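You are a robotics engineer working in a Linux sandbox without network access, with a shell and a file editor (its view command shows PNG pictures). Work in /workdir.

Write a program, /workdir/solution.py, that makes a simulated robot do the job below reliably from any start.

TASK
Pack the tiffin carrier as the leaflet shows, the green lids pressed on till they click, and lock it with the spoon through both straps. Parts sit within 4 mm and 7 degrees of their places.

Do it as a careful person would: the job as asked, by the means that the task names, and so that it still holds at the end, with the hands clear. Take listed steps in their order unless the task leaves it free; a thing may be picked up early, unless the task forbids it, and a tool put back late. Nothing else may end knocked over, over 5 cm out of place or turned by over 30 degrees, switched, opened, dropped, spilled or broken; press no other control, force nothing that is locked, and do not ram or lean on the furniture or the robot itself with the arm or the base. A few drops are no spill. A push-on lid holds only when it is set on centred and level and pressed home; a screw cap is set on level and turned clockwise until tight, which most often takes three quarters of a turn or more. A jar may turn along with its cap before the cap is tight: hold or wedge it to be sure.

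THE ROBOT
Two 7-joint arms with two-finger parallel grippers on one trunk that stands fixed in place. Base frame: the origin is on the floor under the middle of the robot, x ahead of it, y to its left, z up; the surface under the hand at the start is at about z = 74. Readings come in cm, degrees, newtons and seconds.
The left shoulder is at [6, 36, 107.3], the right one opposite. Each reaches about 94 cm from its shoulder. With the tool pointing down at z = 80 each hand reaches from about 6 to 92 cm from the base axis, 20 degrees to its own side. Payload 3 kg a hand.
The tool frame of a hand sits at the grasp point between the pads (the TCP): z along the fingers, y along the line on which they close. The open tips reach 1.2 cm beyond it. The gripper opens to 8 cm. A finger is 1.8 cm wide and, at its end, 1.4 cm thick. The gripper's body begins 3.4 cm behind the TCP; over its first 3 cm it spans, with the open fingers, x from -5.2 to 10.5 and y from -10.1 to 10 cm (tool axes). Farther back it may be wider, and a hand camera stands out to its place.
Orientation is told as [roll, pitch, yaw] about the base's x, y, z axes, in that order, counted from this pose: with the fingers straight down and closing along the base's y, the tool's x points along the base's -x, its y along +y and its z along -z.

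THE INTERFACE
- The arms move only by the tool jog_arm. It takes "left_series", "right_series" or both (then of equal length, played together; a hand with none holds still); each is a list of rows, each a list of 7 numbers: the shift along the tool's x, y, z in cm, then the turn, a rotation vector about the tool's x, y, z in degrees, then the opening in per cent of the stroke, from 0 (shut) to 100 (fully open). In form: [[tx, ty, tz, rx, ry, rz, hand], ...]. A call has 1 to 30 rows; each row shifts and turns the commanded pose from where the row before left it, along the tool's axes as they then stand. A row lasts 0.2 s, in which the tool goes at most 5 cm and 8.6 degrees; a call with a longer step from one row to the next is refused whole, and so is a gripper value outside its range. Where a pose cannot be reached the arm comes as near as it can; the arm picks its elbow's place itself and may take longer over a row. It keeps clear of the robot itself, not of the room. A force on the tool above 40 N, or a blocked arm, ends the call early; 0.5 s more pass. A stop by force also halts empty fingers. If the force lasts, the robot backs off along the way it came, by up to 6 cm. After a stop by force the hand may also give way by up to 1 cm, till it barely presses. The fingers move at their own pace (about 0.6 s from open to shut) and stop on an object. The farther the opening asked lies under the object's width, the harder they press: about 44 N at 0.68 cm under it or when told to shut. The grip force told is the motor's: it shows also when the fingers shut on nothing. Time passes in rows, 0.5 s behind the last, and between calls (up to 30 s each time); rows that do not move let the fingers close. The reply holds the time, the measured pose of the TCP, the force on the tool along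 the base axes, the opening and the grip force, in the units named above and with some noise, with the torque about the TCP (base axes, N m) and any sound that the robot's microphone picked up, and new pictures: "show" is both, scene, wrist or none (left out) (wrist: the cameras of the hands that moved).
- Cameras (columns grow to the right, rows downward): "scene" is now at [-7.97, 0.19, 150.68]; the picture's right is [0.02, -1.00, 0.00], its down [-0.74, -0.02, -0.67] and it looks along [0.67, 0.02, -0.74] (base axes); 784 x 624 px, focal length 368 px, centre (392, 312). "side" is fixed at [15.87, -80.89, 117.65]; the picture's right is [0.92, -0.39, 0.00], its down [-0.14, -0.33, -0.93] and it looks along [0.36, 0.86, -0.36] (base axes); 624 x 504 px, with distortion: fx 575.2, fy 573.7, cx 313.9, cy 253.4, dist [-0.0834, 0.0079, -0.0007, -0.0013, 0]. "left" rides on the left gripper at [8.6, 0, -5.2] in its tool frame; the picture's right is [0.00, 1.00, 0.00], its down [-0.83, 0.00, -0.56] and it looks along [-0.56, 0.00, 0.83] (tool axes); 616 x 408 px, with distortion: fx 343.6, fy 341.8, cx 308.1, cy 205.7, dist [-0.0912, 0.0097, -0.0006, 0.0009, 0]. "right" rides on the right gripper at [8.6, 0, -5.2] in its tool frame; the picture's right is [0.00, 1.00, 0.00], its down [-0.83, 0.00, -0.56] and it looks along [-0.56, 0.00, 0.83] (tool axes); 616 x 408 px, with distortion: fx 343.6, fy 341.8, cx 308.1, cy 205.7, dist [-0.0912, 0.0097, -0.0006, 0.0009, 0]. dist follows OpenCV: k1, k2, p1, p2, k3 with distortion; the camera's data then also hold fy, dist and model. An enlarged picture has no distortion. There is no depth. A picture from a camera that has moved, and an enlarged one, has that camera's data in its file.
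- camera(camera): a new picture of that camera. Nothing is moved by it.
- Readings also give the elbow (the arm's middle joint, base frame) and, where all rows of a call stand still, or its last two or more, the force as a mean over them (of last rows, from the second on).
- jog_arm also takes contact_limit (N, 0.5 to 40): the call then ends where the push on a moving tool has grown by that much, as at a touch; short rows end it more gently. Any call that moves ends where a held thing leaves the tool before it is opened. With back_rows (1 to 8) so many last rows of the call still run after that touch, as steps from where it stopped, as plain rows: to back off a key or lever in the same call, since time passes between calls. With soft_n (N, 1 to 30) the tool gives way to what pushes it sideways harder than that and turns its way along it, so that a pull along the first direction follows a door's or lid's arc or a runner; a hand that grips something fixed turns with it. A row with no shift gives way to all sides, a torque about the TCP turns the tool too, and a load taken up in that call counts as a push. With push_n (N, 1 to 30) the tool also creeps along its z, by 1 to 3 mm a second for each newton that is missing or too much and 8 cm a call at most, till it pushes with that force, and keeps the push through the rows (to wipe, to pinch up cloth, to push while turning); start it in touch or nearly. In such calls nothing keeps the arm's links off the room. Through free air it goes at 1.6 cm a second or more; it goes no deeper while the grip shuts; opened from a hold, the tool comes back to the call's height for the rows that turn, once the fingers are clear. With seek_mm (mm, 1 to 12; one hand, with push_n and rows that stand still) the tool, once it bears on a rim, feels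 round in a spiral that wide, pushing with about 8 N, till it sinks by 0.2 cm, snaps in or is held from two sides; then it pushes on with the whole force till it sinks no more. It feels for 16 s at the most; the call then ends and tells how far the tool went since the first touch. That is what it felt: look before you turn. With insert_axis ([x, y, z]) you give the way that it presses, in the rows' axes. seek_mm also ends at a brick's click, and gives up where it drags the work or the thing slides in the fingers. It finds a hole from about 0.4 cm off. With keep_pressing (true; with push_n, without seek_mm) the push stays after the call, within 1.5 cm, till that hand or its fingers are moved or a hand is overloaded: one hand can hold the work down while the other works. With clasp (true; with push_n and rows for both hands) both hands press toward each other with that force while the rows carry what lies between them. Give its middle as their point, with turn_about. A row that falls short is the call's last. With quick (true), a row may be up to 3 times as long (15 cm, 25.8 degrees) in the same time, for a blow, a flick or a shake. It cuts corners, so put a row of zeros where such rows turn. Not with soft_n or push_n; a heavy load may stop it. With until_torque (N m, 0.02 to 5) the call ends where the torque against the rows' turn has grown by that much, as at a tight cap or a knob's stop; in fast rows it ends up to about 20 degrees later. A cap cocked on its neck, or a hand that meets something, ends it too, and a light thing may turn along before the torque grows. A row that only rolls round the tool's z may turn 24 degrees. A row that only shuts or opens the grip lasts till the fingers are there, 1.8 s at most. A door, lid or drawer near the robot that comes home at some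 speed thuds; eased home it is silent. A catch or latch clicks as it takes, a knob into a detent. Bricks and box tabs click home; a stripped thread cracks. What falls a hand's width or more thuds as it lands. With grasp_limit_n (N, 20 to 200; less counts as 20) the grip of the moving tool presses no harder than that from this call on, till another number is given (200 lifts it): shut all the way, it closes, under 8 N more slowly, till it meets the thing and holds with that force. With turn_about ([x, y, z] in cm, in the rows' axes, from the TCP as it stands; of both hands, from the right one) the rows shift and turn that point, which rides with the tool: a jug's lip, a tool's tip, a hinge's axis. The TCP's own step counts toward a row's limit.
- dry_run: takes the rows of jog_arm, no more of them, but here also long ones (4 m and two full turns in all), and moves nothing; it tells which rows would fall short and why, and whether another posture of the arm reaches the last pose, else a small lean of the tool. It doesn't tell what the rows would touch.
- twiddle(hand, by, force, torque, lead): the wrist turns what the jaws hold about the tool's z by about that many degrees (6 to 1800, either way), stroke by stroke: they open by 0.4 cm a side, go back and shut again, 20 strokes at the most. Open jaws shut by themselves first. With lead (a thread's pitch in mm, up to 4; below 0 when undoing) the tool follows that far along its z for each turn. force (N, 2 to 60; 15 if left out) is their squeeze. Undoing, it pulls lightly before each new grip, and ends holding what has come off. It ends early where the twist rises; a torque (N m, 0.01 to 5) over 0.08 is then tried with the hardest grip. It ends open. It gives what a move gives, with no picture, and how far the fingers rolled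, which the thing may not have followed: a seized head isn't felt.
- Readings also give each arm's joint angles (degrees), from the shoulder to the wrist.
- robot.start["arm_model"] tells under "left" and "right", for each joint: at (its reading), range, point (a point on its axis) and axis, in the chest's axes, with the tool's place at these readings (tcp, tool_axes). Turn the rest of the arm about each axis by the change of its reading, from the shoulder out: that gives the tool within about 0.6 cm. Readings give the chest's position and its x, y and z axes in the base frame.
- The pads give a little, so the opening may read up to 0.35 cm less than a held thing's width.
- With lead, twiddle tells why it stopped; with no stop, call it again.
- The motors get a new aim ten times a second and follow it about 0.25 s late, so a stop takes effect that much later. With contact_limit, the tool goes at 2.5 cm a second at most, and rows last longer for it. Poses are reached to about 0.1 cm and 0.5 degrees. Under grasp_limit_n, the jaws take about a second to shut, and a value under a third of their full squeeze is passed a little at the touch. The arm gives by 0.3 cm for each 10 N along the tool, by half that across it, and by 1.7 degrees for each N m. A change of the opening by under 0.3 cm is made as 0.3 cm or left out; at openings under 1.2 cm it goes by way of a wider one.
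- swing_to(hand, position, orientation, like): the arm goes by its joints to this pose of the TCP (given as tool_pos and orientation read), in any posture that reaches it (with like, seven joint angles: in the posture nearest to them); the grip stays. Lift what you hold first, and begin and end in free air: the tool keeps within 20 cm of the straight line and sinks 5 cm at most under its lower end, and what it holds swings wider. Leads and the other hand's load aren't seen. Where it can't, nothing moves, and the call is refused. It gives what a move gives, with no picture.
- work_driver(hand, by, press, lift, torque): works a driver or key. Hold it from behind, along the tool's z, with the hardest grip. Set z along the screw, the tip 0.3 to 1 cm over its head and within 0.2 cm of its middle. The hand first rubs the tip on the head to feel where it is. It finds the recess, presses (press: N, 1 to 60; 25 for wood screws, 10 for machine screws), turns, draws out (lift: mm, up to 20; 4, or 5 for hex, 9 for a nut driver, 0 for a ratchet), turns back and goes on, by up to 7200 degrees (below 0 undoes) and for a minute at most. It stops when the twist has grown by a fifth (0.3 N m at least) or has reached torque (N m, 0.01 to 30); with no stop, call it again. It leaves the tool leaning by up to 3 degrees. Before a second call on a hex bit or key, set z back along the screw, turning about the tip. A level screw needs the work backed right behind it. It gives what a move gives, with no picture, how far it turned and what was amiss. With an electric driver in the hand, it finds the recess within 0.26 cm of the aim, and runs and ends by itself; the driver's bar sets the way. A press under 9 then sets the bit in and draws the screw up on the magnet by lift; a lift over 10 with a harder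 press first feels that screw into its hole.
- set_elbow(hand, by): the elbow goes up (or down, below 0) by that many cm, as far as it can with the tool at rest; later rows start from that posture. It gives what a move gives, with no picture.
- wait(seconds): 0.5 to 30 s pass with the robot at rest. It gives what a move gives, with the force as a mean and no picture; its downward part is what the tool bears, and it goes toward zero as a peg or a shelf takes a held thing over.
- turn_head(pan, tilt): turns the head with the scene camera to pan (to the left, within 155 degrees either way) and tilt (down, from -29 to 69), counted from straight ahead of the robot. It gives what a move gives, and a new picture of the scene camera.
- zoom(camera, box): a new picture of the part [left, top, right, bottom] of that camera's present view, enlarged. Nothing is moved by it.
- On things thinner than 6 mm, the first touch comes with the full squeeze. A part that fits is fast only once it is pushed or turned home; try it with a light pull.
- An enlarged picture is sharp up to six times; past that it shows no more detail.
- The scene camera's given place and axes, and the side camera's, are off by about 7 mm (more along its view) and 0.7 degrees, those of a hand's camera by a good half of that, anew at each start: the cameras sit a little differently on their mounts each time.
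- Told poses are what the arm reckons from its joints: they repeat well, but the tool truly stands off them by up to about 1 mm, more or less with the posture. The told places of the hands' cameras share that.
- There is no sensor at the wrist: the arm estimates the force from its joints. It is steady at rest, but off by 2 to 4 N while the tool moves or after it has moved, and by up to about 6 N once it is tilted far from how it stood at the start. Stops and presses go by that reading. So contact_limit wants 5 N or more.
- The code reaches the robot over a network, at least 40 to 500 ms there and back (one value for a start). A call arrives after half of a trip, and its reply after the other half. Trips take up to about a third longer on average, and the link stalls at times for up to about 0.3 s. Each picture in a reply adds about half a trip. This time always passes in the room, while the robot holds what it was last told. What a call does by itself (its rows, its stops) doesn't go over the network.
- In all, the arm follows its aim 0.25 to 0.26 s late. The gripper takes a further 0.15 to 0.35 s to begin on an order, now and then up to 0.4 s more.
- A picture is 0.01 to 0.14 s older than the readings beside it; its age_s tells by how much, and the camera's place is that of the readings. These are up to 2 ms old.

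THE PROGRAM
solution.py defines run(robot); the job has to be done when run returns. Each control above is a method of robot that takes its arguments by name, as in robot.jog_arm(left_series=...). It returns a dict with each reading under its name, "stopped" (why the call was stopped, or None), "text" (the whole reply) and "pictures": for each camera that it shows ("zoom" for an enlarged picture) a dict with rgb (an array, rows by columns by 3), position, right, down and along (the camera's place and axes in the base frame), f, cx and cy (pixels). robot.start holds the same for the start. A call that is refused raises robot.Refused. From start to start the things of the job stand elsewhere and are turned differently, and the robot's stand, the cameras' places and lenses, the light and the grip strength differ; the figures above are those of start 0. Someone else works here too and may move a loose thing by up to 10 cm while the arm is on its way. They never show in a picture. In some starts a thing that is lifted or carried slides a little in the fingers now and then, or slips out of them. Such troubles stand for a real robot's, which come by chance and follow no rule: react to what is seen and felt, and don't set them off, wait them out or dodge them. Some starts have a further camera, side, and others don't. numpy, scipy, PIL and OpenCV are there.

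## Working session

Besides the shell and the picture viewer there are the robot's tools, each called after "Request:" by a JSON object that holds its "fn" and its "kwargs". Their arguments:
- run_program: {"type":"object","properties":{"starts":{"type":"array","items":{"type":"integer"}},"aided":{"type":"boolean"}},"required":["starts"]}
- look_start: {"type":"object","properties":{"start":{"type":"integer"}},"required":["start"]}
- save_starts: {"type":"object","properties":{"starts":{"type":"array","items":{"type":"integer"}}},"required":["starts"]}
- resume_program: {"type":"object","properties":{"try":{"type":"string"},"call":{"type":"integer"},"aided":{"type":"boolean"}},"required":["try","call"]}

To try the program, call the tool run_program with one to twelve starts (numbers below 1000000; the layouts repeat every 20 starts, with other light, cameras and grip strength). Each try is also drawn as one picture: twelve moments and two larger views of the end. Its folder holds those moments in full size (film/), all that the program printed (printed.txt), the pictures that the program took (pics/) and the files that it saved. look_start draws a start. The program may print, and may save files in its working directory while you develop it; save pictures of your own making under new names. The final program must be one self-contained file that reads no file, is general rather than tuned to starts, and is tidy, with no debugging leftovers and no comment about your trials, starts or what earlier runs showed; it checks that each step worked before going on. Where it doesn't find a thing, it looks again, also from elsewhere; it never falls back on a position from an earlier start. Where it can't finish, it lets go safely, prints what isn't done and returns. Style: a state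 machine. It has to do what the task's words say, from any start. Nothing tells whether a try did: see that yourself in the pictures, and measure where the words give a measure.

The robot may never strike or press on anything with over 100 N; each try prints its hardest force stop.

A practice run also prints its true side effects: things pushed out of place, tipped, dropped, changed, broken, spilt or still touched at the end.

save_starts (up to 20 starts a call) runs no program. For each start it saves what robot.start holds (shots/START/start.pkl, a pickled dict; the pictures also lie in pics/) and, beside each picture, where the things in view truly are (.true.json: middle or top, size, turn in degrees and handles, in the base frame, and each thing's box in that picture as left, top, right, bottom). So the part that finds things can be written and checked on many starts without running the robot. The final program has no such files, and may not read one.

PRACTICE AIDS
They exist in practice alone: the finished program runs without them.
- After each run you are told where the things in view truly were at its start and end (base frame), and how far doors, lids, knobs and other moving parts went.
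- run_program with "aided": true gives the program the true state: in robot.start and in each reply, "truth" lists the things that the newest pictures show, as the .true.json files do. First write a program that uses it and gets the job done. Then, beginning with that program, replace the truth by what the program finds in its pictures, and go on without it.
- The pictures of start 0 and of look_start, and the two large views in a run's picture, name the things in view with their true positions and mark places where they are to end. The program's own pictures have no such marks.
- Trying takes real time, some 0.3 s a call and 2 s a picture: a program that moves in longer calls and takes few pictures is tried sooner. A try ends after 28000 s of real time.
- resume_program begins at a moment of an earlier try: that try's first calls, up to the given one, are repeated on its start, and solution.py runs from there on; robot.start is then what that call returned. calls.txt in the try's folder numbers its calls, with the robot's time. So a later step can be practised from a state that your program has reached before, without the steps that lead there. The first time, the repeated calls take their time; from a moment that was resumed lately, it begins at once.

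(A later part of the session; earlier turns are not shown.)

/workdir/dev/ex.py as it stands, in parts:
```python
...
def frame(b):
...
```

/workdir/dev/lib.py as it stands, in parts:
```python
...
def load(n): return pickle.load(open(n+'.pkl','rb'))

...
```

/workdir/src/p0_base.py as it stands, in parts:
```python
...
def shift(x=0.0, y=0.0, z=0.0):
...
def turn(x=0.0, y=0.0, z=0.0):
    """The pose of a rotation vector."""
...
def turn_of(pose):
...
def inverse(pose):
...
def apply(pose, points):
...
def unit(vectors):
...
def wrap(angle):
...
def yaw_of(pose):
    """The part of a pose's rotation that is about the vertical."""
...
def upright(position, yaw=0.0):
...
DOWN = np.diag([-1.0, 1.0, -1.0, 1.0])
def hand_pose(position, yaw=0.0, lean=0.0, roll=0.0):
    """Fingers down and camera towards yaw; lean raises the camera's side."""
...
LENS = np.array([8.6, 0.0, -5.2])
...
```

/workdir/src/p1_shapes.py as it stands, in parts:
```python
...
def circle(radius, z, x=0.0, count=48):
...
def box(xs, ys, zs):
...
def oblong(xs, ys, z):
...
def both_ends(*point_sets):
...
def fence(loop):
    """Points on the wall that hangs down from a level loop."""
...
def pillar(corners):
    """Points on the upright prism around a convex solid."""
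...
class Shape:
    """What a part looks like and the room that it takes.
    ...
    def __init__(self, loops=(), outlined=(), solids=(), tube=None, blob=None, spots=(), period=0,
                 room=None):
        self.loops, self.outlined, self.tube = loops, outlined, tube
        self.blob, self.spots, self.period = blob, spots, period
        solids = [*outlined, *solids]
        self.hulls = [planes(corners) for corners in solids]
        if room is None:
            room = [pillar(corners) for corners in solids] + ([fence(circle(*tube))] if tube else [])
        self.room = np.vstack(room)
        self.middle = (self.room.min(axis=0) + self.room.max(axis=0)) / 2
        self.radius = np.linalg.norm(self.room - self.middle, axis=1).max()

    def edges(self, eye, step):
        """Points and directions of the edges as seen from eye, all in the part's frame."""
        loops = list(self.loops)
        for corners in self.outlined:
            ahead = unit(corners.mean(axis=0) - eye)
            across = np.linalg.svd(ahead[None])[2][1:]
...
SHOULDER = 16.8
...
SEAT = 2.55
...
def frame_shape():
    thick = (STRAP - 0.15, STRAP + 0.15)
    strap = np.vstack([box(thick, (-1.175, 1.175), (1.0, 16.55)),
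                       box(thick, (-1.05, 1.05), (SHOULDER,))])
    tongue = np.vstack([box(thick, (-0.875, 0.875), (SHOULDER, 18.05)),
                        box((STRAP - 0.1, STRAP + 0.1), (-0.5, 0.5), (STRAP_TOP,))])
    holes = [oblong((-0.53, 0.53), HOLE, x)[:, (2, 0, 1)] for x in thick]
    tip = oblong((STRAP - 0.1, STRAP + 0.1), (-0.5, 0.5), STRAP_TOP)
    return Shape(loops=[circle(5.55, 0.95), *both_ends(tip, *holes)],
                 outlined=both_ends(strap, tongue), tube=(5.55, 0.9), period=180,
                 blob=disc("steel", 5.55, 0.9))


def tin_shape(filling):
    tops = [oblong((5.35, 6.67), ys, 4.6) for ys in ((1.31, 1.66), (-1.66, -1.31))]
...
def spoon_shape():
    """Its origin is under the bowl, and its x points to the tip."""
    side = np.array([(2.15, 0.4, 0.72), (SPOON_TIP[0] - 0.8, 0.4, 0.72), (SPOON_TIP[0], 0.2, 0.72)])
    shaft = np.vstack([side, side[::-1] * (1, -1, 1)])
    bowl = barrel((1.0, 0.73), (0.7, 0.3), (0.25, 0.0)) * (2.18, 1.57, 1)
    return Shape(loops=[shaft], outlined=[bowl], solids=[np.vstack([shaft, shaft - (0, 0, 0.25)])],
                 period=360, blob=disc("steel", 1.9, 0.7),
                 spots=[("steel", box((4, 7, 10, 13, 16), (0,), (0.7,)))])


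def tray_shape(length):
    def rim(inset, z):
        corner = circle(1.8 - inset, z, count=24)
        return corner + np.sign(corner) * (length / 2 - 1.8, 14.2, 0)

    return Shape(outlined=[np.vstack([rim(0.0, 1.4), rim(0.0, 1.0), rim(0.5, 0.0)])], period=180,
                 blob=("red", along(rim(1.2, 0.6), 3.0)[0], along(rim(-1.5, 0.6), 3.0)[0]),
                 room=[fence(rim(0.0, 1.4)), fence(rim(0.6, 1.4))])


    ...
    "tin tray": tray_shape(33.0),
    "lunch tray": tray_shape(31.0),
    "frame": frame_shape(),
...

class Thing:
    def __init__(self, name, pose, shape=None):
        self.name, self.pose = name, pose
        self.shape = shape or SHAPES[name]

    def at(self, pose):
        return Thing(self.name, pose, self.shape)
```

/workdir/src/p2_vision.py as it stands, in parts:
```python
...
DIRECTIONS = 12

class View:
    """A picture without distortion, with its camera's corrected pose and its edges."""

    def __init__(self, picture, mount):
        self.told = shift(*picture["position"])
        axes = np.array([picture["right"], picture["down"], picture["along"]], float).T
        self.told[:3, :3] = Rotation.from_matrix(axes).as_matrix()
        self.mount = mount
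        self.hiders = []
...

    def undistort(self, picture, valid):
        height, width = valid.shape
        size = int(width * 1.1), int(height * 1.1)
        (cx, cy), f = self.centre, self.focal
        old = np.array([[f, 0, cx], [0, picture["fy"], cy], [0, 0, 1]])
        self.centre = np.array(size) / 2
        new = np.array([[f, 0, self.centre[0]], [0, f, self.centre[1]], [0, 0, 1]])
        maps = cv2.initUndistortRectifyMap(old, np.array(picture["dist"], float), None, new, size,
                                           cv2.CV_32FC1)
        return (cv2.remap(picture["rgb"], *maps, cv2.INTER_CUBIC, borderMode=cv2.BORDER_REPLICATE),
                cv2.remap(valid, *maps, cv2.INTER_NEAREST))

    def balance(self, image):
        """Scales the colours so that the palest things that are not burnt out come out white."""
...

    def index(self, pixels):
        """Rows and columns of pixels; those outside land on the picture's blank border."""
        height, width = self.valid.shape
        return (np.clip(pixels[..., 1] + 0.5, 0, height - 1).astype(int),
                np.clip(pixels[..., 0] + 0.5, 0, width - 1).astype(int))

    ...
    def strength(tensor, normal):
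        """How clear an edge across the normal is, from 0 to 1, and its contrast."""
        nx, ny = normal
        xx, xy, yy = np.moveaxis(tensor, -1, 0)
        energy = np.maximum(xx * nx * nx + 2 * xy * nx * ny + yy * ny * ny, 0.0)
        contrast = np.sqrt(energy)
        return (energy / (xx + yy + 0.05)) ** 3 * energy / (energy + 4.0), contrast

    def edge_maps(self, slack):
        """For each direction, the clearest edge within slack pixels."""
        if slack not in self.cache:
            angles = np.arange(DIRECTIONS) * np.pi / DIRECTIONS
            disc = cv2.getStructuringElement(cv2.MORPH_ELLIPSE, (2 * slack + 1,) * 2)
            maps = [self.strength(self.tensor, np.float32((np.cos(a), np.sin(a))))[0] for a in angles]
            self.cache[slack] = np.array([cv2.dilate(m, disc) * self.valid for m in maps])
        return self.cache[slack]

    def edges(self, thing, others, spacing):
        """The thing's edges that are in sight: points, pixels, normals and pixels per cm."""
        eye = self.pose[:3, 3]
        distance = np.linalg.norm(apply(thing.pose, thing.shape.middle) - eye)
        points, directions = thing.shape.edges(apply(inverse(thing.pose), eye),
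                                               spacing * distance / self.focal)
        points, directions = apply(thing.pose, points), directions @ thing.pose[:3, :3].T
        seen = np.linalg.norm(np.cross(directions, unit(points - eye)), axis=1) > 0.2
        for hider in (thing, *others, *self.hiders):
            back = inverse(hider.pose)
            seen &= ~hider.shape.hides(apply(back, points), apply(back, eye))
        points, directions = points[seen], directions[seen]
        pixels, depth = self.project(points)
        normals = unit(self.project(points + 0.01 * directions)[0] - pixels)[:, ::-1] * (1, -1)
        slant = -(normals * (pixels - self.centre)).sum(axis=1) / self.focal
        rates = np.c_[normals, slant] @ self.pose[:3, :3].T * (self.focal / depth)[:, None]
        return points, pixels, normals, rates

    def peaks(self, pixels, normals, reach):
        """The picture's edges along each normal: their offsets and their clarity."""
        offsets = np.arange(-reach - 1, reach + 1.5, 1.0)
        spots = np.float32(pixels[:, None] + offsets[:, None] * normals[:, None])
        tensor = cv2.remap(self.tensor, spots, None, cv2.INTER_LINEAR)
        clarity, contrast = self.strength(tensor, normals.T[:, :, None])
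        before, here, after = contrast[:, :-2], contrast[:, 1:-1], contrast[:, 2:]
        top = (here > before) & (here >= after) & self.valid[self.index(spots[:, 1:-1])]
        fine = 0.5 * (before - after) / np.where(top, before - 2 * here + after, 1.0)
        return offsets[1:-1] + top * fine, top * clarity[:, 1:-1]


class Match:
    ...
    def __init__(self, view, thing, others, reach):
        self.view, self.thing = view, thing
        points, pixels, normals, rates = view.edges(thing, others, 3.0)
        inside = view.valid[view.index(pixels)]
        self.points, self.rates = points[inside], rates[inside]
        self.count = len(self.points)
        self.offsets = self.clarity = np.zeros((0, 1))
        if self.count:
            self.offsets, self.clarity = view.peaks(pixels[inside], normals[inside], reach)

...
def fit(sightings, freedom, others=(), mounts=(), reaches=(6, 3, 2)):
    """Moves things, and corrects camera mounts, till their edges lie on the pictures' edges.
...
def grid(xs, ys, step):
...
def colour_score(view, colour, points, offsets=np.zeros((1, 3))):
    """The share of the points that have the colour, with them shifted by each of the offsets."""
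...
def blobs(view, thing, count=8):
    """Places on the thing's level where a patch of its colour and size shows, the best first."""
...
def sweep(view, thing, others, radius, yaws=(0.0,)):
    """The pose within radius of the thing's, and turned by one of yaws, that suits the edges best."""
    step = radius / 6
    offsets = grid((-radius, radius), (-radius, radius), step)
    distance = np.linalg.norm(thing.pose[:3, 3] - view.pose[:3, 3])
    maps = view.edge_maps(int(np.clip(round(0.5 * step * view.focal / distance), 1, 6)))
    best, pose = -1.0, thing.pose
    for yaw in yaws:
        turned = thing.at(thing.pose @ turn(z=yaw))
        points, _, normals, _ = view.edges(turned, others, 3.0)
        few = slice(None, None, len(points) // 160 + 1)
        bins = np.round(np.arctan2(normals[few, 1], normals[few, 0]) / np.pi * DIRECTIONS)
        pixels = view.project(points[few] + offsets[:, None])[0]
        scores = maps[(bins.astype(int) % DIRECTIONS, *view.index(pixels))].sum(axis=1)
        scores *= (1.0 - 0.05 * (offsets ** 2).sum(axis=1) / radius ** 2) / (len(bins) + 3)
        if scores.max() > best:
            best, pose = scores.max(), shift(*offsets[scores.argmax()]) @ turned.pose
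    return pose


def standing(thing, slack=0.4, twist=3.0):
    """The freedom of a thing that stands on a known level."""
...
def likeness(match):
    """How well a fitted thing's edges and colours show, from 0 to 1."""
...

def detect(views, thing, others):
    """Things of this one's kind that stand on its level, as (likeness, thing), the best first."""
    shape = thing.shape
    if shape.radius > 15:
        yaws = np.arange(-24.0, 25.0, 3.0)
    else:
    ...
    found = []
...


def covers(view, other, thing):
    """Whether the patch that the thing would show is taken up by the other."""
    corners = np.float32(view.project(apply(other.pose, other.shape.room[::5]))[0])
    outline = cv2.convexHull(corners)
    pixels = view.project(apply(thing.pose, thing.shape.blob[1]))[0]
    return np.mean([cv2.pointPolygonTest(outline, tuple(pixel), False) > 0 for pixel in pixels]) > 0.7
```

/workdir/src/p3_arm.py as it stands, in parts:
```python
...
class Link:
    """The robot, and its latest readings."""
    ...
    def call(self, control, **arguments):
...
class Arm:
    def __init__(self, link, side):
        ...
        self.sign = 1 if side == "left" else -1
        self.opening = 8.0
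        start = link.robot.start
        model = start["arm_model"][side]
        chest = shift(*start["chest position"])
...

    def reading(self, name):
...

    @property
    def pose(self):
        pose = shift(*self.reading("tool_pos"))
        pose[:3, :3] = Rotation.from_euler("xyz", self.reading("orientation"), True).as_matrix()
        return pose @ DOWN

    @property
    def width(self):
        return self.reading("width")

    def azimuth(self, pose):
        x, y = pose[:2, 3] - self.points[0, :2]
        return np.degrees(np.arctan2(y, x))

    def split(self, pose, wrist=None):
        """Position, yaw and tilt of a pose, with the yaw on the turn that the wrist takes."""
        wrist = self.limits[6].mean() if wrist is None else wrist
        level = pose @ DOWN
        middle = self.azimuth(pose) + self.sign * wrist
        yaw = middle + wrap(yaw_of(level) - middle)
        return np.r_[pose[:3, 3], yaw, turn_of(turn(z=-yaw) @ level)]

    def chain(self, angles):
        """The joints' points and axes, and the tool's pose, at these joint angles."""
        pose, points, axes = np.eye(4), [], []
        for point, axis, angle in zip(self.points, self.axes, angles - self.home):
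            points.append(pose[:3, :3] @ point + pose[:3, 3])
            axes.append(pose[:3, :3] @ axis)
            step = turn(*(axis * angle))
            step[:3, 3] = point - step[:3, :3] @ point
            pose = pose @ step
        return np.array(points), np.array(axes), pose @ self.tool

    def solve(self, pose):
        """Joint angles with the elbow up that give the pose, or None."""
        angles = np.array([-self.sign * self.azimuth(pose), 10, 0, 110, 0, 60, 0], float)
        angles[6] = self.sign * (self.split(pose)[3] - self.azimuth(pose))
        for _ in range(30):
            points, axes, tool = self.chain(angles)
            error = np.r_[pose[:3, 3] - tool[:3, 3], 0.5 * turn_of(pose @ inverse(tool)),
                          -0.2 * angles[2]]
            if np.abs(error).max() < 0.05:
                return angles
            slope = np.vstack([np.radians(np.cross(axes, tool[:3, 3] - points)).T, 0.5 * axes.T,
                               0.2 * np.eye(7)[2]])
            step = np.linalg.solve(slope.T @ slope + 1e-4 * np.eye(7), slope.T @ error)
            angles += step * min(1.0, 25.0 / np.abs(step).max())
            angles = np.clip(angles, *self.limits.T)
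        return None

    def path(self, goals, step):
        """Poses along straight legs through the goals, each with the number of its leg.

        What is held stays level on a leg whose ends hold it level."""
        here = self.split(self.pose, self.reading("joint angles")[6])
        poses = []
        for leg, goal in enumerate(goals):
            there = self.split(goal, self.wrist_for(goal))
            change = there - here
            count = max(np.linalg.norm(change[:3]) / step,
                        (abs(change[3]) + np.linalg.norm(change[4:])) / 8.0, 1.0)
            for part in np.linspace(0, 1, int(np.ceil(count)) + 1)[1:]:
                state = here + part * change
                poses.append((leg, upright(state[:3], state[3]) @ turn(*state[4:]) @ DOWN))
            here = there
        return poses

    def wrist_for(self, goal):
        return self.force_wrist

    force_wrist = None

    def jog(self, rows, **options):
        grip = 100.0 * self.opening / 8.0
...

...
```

```bash
cd /workdir; python3 - <<'E'
s=open('src/p1_shapes.py').read()
rep=[("""        if room is None:
            room = [pillar(corners) for corners in solids] + ([fence(circle(*tube))] if tube else [])
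        self.room = np.vstack(room)
        self.middle = (self.room.min(axis=0) + self.room.max(axis=0)) / 2
        self.radius = np.linalg.norm(self.room - self.middle, axis=1).max()
""","""        if room is None:
            room = [pillar(corners) for corners in solids]
            if tube:
                room += [fence(circle(tube[0] - wall, tube[1])) for wall in (0.0, 0.22)]
        self.take_room(room)

    def take_room(self, clouds):
        self.room = np.vstack(clouds)
        self.middle = (self.room.min(axis=0) + self.room.max(axis=0)) / 2
        self.radius = np.linalg.norm(self.room - self.middle, axis=1).max()
"""),
("""outlined=both_ends(strap, tongue), tube=(5.55, 0.9), period=180,
                 blob=disc("steel", 5.55, 0.9))""","""outlined=both_ends(strap, tongue), tube=(5.55, 0.9), period=180,
                 blob=disc("steel", 5.55, 0.9),
                 room=[fence(circle(5.55, 0.95)),
                       *map(fence, both_ends(tip, oblong(thick, (-0.875, 0.875), 18.05),
                                             oblong(thick, (-1.175, 1.175), SHOULDER)))])"""),
("def tray_shape(length):","RESTS = shift(7.7, -11.5, 1.3) @ turn(z=180)\n\n\ndef tray_shape(length, rests=()):"),
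("room=[fence(rim(0.0, 1.4)), fence(rim(0.6, 1.4))])","""room=[fence(rim(0.0, 1.4)), fence(rim(0.6, 1.4)),
                       *(fence(oblong((x - 0.25, x + 0.25), (-13.3, -9.7), 1.8)) for x in rests)])"""),
("tray_shape(31.0)","tray_shape(31.0, rests=(4.6, -5.9))"),
("return Shape(loops=[shaft], outlined=[bowl], solids=[np.vstack([shaft, shaft - (0, 0, 0.25)])],","return Shape(loops=[shaft], outlined=[bowl], solids=[np.vstack([shaft, shaft - (0, 0, 0.25)])],"),
]
for a,b in rep:
    assert a in s,a
    s=s.replace(a,b)
s+='''
    @property
    def room(self):
        return apply(self.pose, self.shape.room)


class Stack(Shape):
    """The frame and what is packed in it, as one shape; the parts' poses are in its frame."""

    def __init__(self, parts):
        self.parts, self.spots, self.period = parts, (), 360
        self.take_room([part.room for part in parts])
        top = [part for part in parts if part.shape.radius > 5 and part.name != "handle"][-1]
        colour, inside, around = top.shape.blob
        self.blob = colour, apply(top.pose, inside), apply(top.pose, around)

    def edges(self, eye, step):
        points, directions = [], []
        for part in self.parts:
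            own = part.shape.edges(apply(inverse(part.pose), eye), step)
            points.append(apply(part.pose, own[0]))
            directions.append(own[1] @ part.pose[:3, :3].T)
        return np.vstack(points), np.vstack(directions)

    def hides(self, points, eye):
        return np.any([part.hides(points, eye) for part in self.parts], axis=0)


# ---------------------------------------------------------------- the hand's shape

def prism(*levels):
    """A convex solid in the tool's frame, from (distance behind the TCP, xs, ys) levels."""
    return np.vstack([box(xs, ys, (-back,)) for back, xs, ys in levels])


def slab(outline, half_width):
    return np.vstack([box((x,), (-half_width, half_width), (-back,)) for x, back in outline])


def solid_shape(solids):
    return Shape(solids=solids, room=solids)


PALM = solid_shape([
    prism((3.4, (-2.0, 2.0), (-10.3, 10.2)), (8.5, (-3.16, 3.16), (-10.4, 10.2)),
          (12.6, (-3.16, 3.16), (-10.4, 10.2))),
    box((-5.25, -2.8), (-1.75, 1.75), (-4.4, -8.2)),
    slab([(8.0, 6.83), (8.4, 7.77), (3.2, 9.77), (2.8, 8.83)], 0.5),
    slab([(11.1, 6.8), (9.3, 8.15), (7.55, 6.2), (9.4, 4.8)], 1.35),
    np.vstack([circle(4.5, -10.9, count=16), circle(4.5, -26.0, count=16)]),
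    box((-4.3, 4.3), (-10.0, 0.0), (-10.9, -15.5))])
FINGER = solid_shape([
    box((-0.9, 0.9), (0.0, 1.4), (1.2, -0.6)),
    prism((0.6, (-0.9, 0.9), (0.8, 1.4)), (2.3, (-1.05, 1.05), (1.2, 2.56)),
          (3.4, (-1.05, 1.05), (1.2, 2.58)))])


def fingers(hand, width):
    return [Thing("finger", hand @ turn(z=side) @ shift(y=width / 2), FINGER) for side in (0, 180)]


def clearance(hand, width, points, enough=3.0):
    """How far the hand stays from the points."""
    points = points[np.linalg.norm(points - apply(hand, (0, 0, -8)), axis=1) < 17 + enough]
    least = enough
    for part in (Thing("palm", hand, PALM), *fingers(hand, width)):
        local = apply(inverse(part.pose), points)
        local = local[np.linalg.norm(local - part.shape.middle, axis=1) < part.shape.radius + enough]
        for hull in part.shape.hulls:
            least = (local @ hull[:, :3].T + hull[:, 3]).max(axis=1).min(initial=least)
    return least
'''
s=s.replace('''    @property
    def room(self):
        return apply(self.pose, self.shape.room)
''','''    @property
    def room(self):
        return apply(self.pose, self.shape.room)

    def hides(self, points, eye):
        back = inverse(self.pose)
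        return self.shape.hides(apply(back, points), apply(back, eye))
''')
open('src/p1_shapes.py','w').write(s)

s=open('src/p0_base.py').read()
a=s.index('LENS =')
s=s[:a]+'''LENS = np.array([[0.0, -0.8275, -0.5615, 8.6], [1.0, 0.0, 0.0, 0.0],
                 [0.0, -0.5615, 0.8275, -5.2], [0.0, 0.0, 0.0, 1.0]])


def look_pose(target, distance, heading, slope):
    """The hand pose whose camera faces heading and looks down on target by slope."""
    pose = hand_pose((0, 0, 0), heading, slope - 55.84)
    pose[:3, 3] = np.asarray(target) - apply(pose @ LENS, (0, 0, distance))
    return pose


def raised(pose, z):
    """The pose at another height."""
    return shift(z=z - pose[2, 3]) @ pose
'''
open('src/p0_base.py','w').write(s)

s=open('src/p2_vision.py').read()
a=s.index('class View:'); b=s.index('    def undistort')
c=s.index('    @property\n    def pose'); d=s.index('    def index(self')
e=s.index('    def edges(self, thing'); f=s.index('    def peaks')
s=s[:a]+'''class Camera:
    """A pinhole camera: its told pose, the correction of its mount and what is in its way."""

    def __init__(self, told, mount, hiders=(), focal=340.0, size=(616, 408)):
        self.told, self.mount, self.hiders = told, mount, hiders
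        self.focal, self.centre = focal, np.array(size) / 2

    @property
    def pose(self):
        return self.told @ self.mount

    def project(self, points):
        """Pixels and depths of points."""
        local = apply(inverse(self.pose), points)
        depth = np.maximum(local[..., 2], 0.5)
        return local[..., :2] * (self.focal / depth[..., None]) + self.centre, depth

    def edges(self, thing, others, spacing=3.0):
        """The thing's edges that nothing hides: points, pixels, normals and pixels per cm."""
        eye = self.pose[:3, 3]
        distance = np.linalg.norm(apply(thing.pose, thing.shape.middle) - eye)
        points, directions = thing.shape.edges(apply(inverse(thing.pose), eye),
                                               spacing * distance / self.focal)
        points, directions = apply(thing.pose, points), directions @ thing.pose[:3, :3].T
        seen = np.linalg.norm(np.cross(directions, unit(points - eye)), axis=1) > 0.2
        for hider in (thing, *others, *self.hiders):
            seen[seen] = ~hider.hides(points[seen], eye)
        points, directions = points[seen], directions[seen]
        pixels, depth = self.project(points)
        normals = unit(self.project(points + 0.01 * directions)[0] - pixels)[:, ::-1] * (1, -1)
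        slant = -(normals * (pixels - self.centre)).sum(axis=1) / self.focal
        rates = np.c_[normals, slant] @ self.pose[:3, :3].T * (self.focal / depth)[:, None]
        return points, pixels, normals, rates

    def share(self, thing, others):
        """How much of the thing's edges it would see, of those that face it."""
        pixels = self.edges(thing, others, 9.0)[1]
        whole = Camera(self.told, self.mount, (), self.focal).edges(thing, (), 9.0)[1]
        return (np.abs(pixels - self.centre) < self.centre).all(axis=1).sum() / (len(whole) + 1)


class View(Camera):
    """A picture without distortion, with its edges and colours."""

    def __init__(self, picture, mount, hiders=()):
        told = shift(*picture["position"])
        axes = np.array([picture["right"], picture["down"], picture["along"]], float).T
        told[:3, :3] = Rotation.from_matrix(axes).as_matrix()
        super().__init__(told, mount, hiders, picture["f"])
        self.centre = np.array([picture["cx"], picture["cy"]]) - 0.5
        image = picture["rgb"]
        valid = np.ones(image.shape[:2], np.uint8)
        if "dist" in picture:
            image, valid = self.undistort(picture, valid)
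        self.valid = cv2.erode(valid, np.ones((5, 5)), borderValue=0) > 0
        self.rgb = self.balance(cv2.GaussianBlur(np.float32(image), (0, 0), 0.7))
        lab = cv2.cvtColor(np.clip(0.75 * self.rgb, 0, 1), cv2.COLOR_RGB2Lab)
        lab[..., 1:] *= 0.7
        dx, dy = (cv2.Scharr(lab, -1, *order) / 32 for order in ((1, 0), (0, 1)))
        self.tensor = np.dstack([(a * b).sum(axis=2) for a, b in ((dx, dx), (dx, dy), (dy, dy))])
        self.cache = {}

'''+s[b:c]+s[d:e]+s[f:]
s=s.replace('''        if slack not in self.cache:
            angles = np.arange(DIRECTIONS) * np.pi / DIRECTIONS
            disc = cv2.getStructuringElement(cv2.MORPH_ELLIPSE, (2 * slack + 1,) * 2)
            maps = [self.strength(self.tensor, np.float32((np.cos(a), np.sin(a))))[0] for a in angles]
            self.cache[slack] = np.array([cv2.dilate(m, disc) * self.valid for m in maps])
        return self.cache[slack]
''','''        if 0 not in self.cache:
            normals = np.float32(circle(1.0, 0.0, count=2 * DIRECTIONS)[:DIRECTIONS, :2])
            self.cache[0] = [np.uint8(255 * self.strength(self.tensor, n)[0]) for n in normals]
        if slack not in self.cache:
            reach = cv2.getStructuringElement(cv2.MORPH_ELLIPSE, (2 * slack + 1,) * 2)
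            self.cache[slack] = np.array([cv2.dilate(m, reach) * self.valid for m in self.cache[0]])
        return self.cache[slack]
''').replace("bins = np.round(np.arctan2(","bins = np.floor(np.arctan2(").replace("view.index(pixels))].sum(axis=1)\n        scores *= ","view.index(pixels))].sum(axis=1)\n        scores = scores * ").replace("view.edges(thing, others, 3.0)","view.edges(thing, others)").replace("view.edges(turned, others, 3.0)","view.edges(turned, others)")
s=s.replace("return (energy / (xx + yy + 0.05)) ** 3 * energy / (energy + 4.0), contrast","aligned = energy / (xx + yy + 0.05)\n        return aligned * aligned * aligned * energy / (energy + 4.0), contrast")
a=s.index('def detect(')
s=s[:a]+'''def covers(view, other, thing):
    """Whether the patch that the thing would show is taken up by the other."""
    outline = cv2.convexHull(np.float32(view.project(other.room[::5])[0]))
    pixels = view.project(apply(thing.pose, thing.shape.blob[1]))[0]
    return np.mean([cv2.pointPolygonTest(outline, tuple(pixel), False) > 0 for pixel in pixels]) > 0.7


def refine(view, thing, others, radius=1.0, twist=3.0):
    """Lays a standing thing onto its picture near where it is thought to be."""
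    yaws = np.linspace(-twist, twist, 5) if thing.shape.period else (0.0,)
    thing.pose = sweep(view, thing, others, radius, yaws)
    return fit([(view, thing)], {thing: standing(thing)}, others, reaches=(5, 3))[0]


def detect(views, thing, others):
    """Things of this one's kind that stand on its level, as (likeness, thing), the best first."""
    shape = thing.shape
    large = thing.name in FIXTURES
    found = []
    for view in views:
        for pose in blobs(view, thing):
            seed = thing.at(pose)
            if any(covers(view, other, seed) for other in others if other.name != "carrier"):
                continue
            radius = 3.0 if large or thing.name == "handle" else 1.5
            yaws = np.arange(-24.0, 25.0, 3.0) if large else np.arange(0.0, shape.period or 1.0, 5.0)
            nearby = grid((-radius, radius), (-radius, radius), 0.5)
            for colour, points in shape.spots:
                yaws = [yaw for yaw in yaws if colour_score(
                    view, colour, apply(pose @ turn(z=yaw), points), nearby).max() > 0.55]
            if len(yaws):
                seed.pose = sweep(view, seed, others, radius, yaws)
                found.append((likeness(refine(view, seed, others, 0.8)), seed))
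    return sorted(found, key=lambda pair: -pair[0])
'''
open('src/p2_vision.py','w').write(s)
s=open('src/p1_shapes.py').read().replace('''class Thing:''','''FIXTURES = ("leaflet", "lunch tray", "tin tray")


class Thing:''').replace("}\n\n\nFIXTURES","}\nFIXTURES"); open('src/p1_shapes.py','w').write(s)

s=open('src/p3_arm.py').read()
a=s.index('    def split(self'); b=s.index('    def chain('); c=s.index('    def solve(')
s=s[:a]+'''    def split(self, pose, near=None):
        """Position, yaw and tilt of a pose; the yaw is the one by near, else by the wrist's middle."""
        if near is None:
            near = self.azimuth(pose) + self.sign * self.limits[6].mean()
        level = pose @ DOWN
        yaw = near + wrap(yaw_of(level) - near)
        return np.r_[pose[:3, 3], yaw, turn_of(turn(z=-yaw) @ level)]

'''+s[b:c]+'''    def solve(self, pose):
        """Joint angles that give the pose with the elbow as high as may be, or None."""
        low, high = (self.limits + (3, -3)).T
        angles = np.array([-self.sign * self.azimuth(pose), 10, 0, 110, 0, 60, 0], float)
        angles[6] = self.sign * (self.split(pose)[3] - self.azimuth(pose))
        for _ in range(40):
            angles = np.clip(angles, low, high)
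            points, axes, tool = self.chain(angles)
            error = np.r_[pose[:3, 3] - tool[:3, 3], 0.5 * turn_of(pose @ inverse(tool)),
                          -0.01 * angles[2]]
            slope = np.vstack([np.radians(np.cross(axes, tool[:3, 3] - points)).T, 0.5 * axes.T,
                               0.01 * np.eye(7)[2]])
            for _ in range(2):
                step = np.linalg.solve(slope.T @ slope + 1e-5 * np.eye(7), slope.T @ error)
                slope[:, (angles <= low) & (step < 0) | (angles >= high) & (step > 0)] = 0.0
            if np.abs(step).max() < 0.5:
                return angles if np.abs(error[:6]).max() < 0.4 else None
            angles = angles + step * min(1.0, 20.0 / np.abs(step).max())
        return None

    def links(self, angles):
        """Points along the middle of the wrist and the forearm."""
        points, axes, _ = self.chain(angles)
        wrist = points[5] + np.outer((-6, 0, 6), axes[5])
        return np.vstack([wrist, np.linspace(points[5], points[3], 6)[1:]])

    def strain(self, pose, obstacles):
        """How awkward the pose is for the arm: 0 is easy, and infinity cannot be done."""
        angles = self.solve(pose)
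        if angles is None or abs(angles[2]) > 80:
            return np.inf
        tall = obstacles[obstacles[:, 2] > pose[2, 3] + 6][::3]
        if len(tall) and np.linalg.norm(tall[:, None] - self.links(angles), axis=2).min() < 7.0:
            return np.inf
        spare = np.minimum(angles - self.limits[:, 0], self.limits[:, 1] - angles)
        return (abs(angles[2]) / 80 + np.maximum(1 - spare / 25, 0).sum()
                + max(0.0, 55 - angles[3]) / 15)

    def jog(self, rows, **options):
        grip = 100.0 * self.opening / 8.0
        series = [[*map(float, row), grip] for row in rows]
        return self.link.call("jog_arm", **{self.side + "_series": series}, **options)

    def grip(self, opening):
        self.opening = opening
        return self.jog(np.zeros((3, 6)))

    def move(self, *goals, step=3.5, swing=None, **options):
        """Goes straight from goal to goal, and returns the last reply.

        It turns the short way, but on the leg numbered swing the way that the wrist allows.
        What is held level at both ends of a leg stays level along it."""
        here = self.split(self.pose, self.azimuth(self.pose)
                          + self.sign * self.reading("joint angles")[6])
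        stops = [here]
        for leg, goal in enumerate(goals):
            stops.append(self.split(goal, None if leg == swing else stops[-1][3]))
        stops = stops[1:]
        for _ in range(8):
            path = list(legs([here, *stops], step))
            last = len(path) <= 28
            batch = path if last else path[:min(len(path) - 1, 30)]
            poses = [self.pose] + [upright(s[:3], s[3]) @ turn(*s[4:]) @ DOWN for _, s in batch]
            moves = [inverse(a) @ b for a, b in zip(poses, poses[1:])]
            rows = [np.r_[move[:3, 3], turn_of(move)] for move in moves]
            reply = self.jog(rows + [np.zeros(6)] * (2 * last), **options)
            if reply["stopped"] or last:
                break
            here, stops = self.split(self.pose, batch[-1][1][3]), stops[path[len(batch)][0]:]
        return reply

    def miss(self, goal):
        """How far the hand is from the goal; a degree counts as 0.15 cm."""
        error = inverse(goal) @ self.pose
        return max(np.linalg.norm(error[:3, 3]), 0.15 * np.linalg.norm(turn_of(error)))

    def settle(self, goal):
        """Goes to a goal close by as exactly as it can, and tells whether it is there."""
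        for _ in range(3):
            if self.miss(goal) < 0.045 or self.move(goal, step=1.5)["stopped"]:
                break
        return self.miss(goal) < 0.25

    def feel(self, goal, limit=6.0):
        """Goes on till the goal or a touch, the last bit gently; returns how much is missing."""
        way = goal[:3, 3] - self.pose[:3, 3]
        reply = {"stopped": None}
        if np.linalg.norm(way) > 1.5:
            reply = self.move(shift(*(-1.0 * unit(way))) @ goal, step=0.5, contact_limit=limit)
        if not reply["stopped"]:
            self.move(goal, step=0.2, contact_limit=limit)
        return (goal[:3, 3] - self.pose[:3, 3]) @ unit(way)

    def lift_elbow(self):
        """Brings the elbow back up where turns of the wrist have swung it out."""
        angles = self.solve(self.pose)
        if angles is not None:
            sunk = self.chain(angles)[0][3, 2] - self.reading("elbow")[2]
            if sunk > 2.0:
                self.link.call("set_elbow", hand=self.side, by=float(sunk))


def legs(stops, step):
    """The numbers of the legs between the stops, and the steps along them."""
    for leg, (here, there) in enumerate(zip(stops, stops[1:])):
        change = there - here
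        count = max(np.linalg.norm(change[:3]) / step,
                    (abs(change[3]) + np.linalg.norm(change[4:])) / 8.0, 1.0)
        for part in np.linspace(0, 1, int(np.ceil(count)) + 1)[1:]:
            yield leg, here + part * change
'''
s=s.replace('''        self.opening = 8.0
''','''        self.opening = 8.0
        self.mount = np.eye(4)
''')
open('src/p3_arm.py','w').write(s)
E
cat > dev/t4.py <<'E'
from vis import *
def hold(on,at,yaw,lean=0.,roll=0.):
    p=hand_pose((0,0,0),yaw,lean,roll); p[:3,3]=np.array(on)-p[:3,:3]@at; return p
def P(n,x,z): return Thing(n,shift(x,0,z))
fr=P('frame',0,0); t1=P('rice tin',0,.4); t2=P('empty tin',0,5.); t3=P('empty tin',0,9.6)
def ev(parts,x,z,h,w): return clearance(shift(x,0,z)@h,w,Stack(parts).room)
print('plate',[(y,l,round(ev([fr,t1],0,3.2,hold((0,0,.9),(-.3,0,.7),y,l),2.4),2)) for y in (-36,-33,-30,27,30,33) for l in (-1.5,)])
o=P('chutney pot',-SEAT,5.6); o2=P('chutney pot',SEAT,5.6); gl=P('green lid',-SEAT,7.75)
for s in (1,-1): print('pot',[(y,l,r,round(ev([fr,t1,t2,o],SEAT,5.75,hold((0,0,2.6),(.62,0,.55),180+s*y,l,s*r),4.35),2)) for y in (15.6,) for l in (9.5,) for r in (-5.5,0,5.5)])
print('lid',[(z,l,round(ev([fr,t1,t2,o,gl],SEAT,z,hold((0,0,1.1),(.55,0,.63),180,l),5.0),2)) for z in (8.3,8.5,8.7) for l in (12,13.2,15,17)])
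print('idli',[(z,l,round(ev([fr,t1,t2,t3,P('idli',-SEAT,10.2)],SEAT,z,hold((0,0,1.1),(.4,0,.75),180,l),4.75),2)) for z in (10.4,10.7,11.) for l in (13,15,17,19)])
print('press',[(y,l,round(ev([fr,t1,t2,o,gl],SEAT,7.6,hold((0,0,1.1),(-.8,0,1.2),180+y,l),0),2)) for y in (-30,30) for l in (8,12,16)])
class R: start=pickle.load(open('shots/0/start.pkl','rb'))
a=Arm(Link(R),'right'); t=time.time()
for y in (45,180,200,215,224,-100,-120,-134):
    g=hand_pose((53,-10,90),29+y,15); q=a.solve(g); print(y,None if q is None else q.round(),round(a.strain(g,fr.room),2))
print(time.time()-t)
E
python3 dev/t4.py | sed 's/np.float64//g'
```

```text
plate [(-36, -1.5, (-0.98)), (-33, -1.5, (-0.76)), (-30, -1.5, (-0.56)), (27, -1.5, (0.46)), (30, -1.5, (0.5)), (33, -1.5, (0.44))]
pot [(15.6, 9.5, -5.5, (-0.45)), (15.6, 9.5, 0, (-0.4)), (15.6, 9.5, 5.5, (0.12))]
pot [(15.6, 9.5, -5.5, (-0.41)), (15.6, 9.5, 0, (-0.36)), (15.6, 9.5, 5.5, (0.13))]
lid [(8.3, 12, (-0.08)), (8.3, 13.2, (-0.04)), (8.3, 15, (0.03)), (8.3, 17, (0.12)), (8.5, 12, (0.12)), (8.5, 13.2, (0.16)), (8.5, 15, (0.23)), (8.5, 17, (0.19)), (8.7, 12, (0.28)), (8.7, 13.2, (0.27)), (8.7, 15, (0.26)), (8.7, 17, (0.13))]
idli [(10.4, 13, (-0.09)), (10.4, 15, (-0.09)), (10.4, 17, (-0.09)), (10.4, 19, (-0.11)), (10.7, 13, (-0.13)), (10.7, 15, (-0.06)), (10.7, 17, (-0.05)), (10.7, 19, (-0.04)), (11.0, 13, (0.03)), (11.0, 15, (0.04)), (11.0, 17, (0.05)), (11.0, 19, (0.05))]
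press [(-30, 8, (-0.23)), (-30, 12, (0.34)), (-30, 16, (0.48)), (30, 8, (-0.17)), (30, 12, (0.4)), (30, 16, (0.47))]
45 [ 32.  17.  -0. 121. -13.  54. -34.] 0.0
180 [  29.   10.    0.  140.    0.   15. -180.] 0.0
200 [   6.   11.   22.  140.    5.   16. -206.] 1.16
215 [ -31.   19.   56.  138.  -18.   20. -206.] 1.58
224 [ -42.   28.   65.  136.  -32.   26. -206.] 1.7
-100 [ 26.  13.   0. 130.  25.  38.  77.] 0.0
-120 [ 27.  11.   0. 134.  27.  30.  96.] 0.07
-134 [ 29.  11.  -0. 136.  26.  25. 110.] 0.66
0.021413087844848633
```

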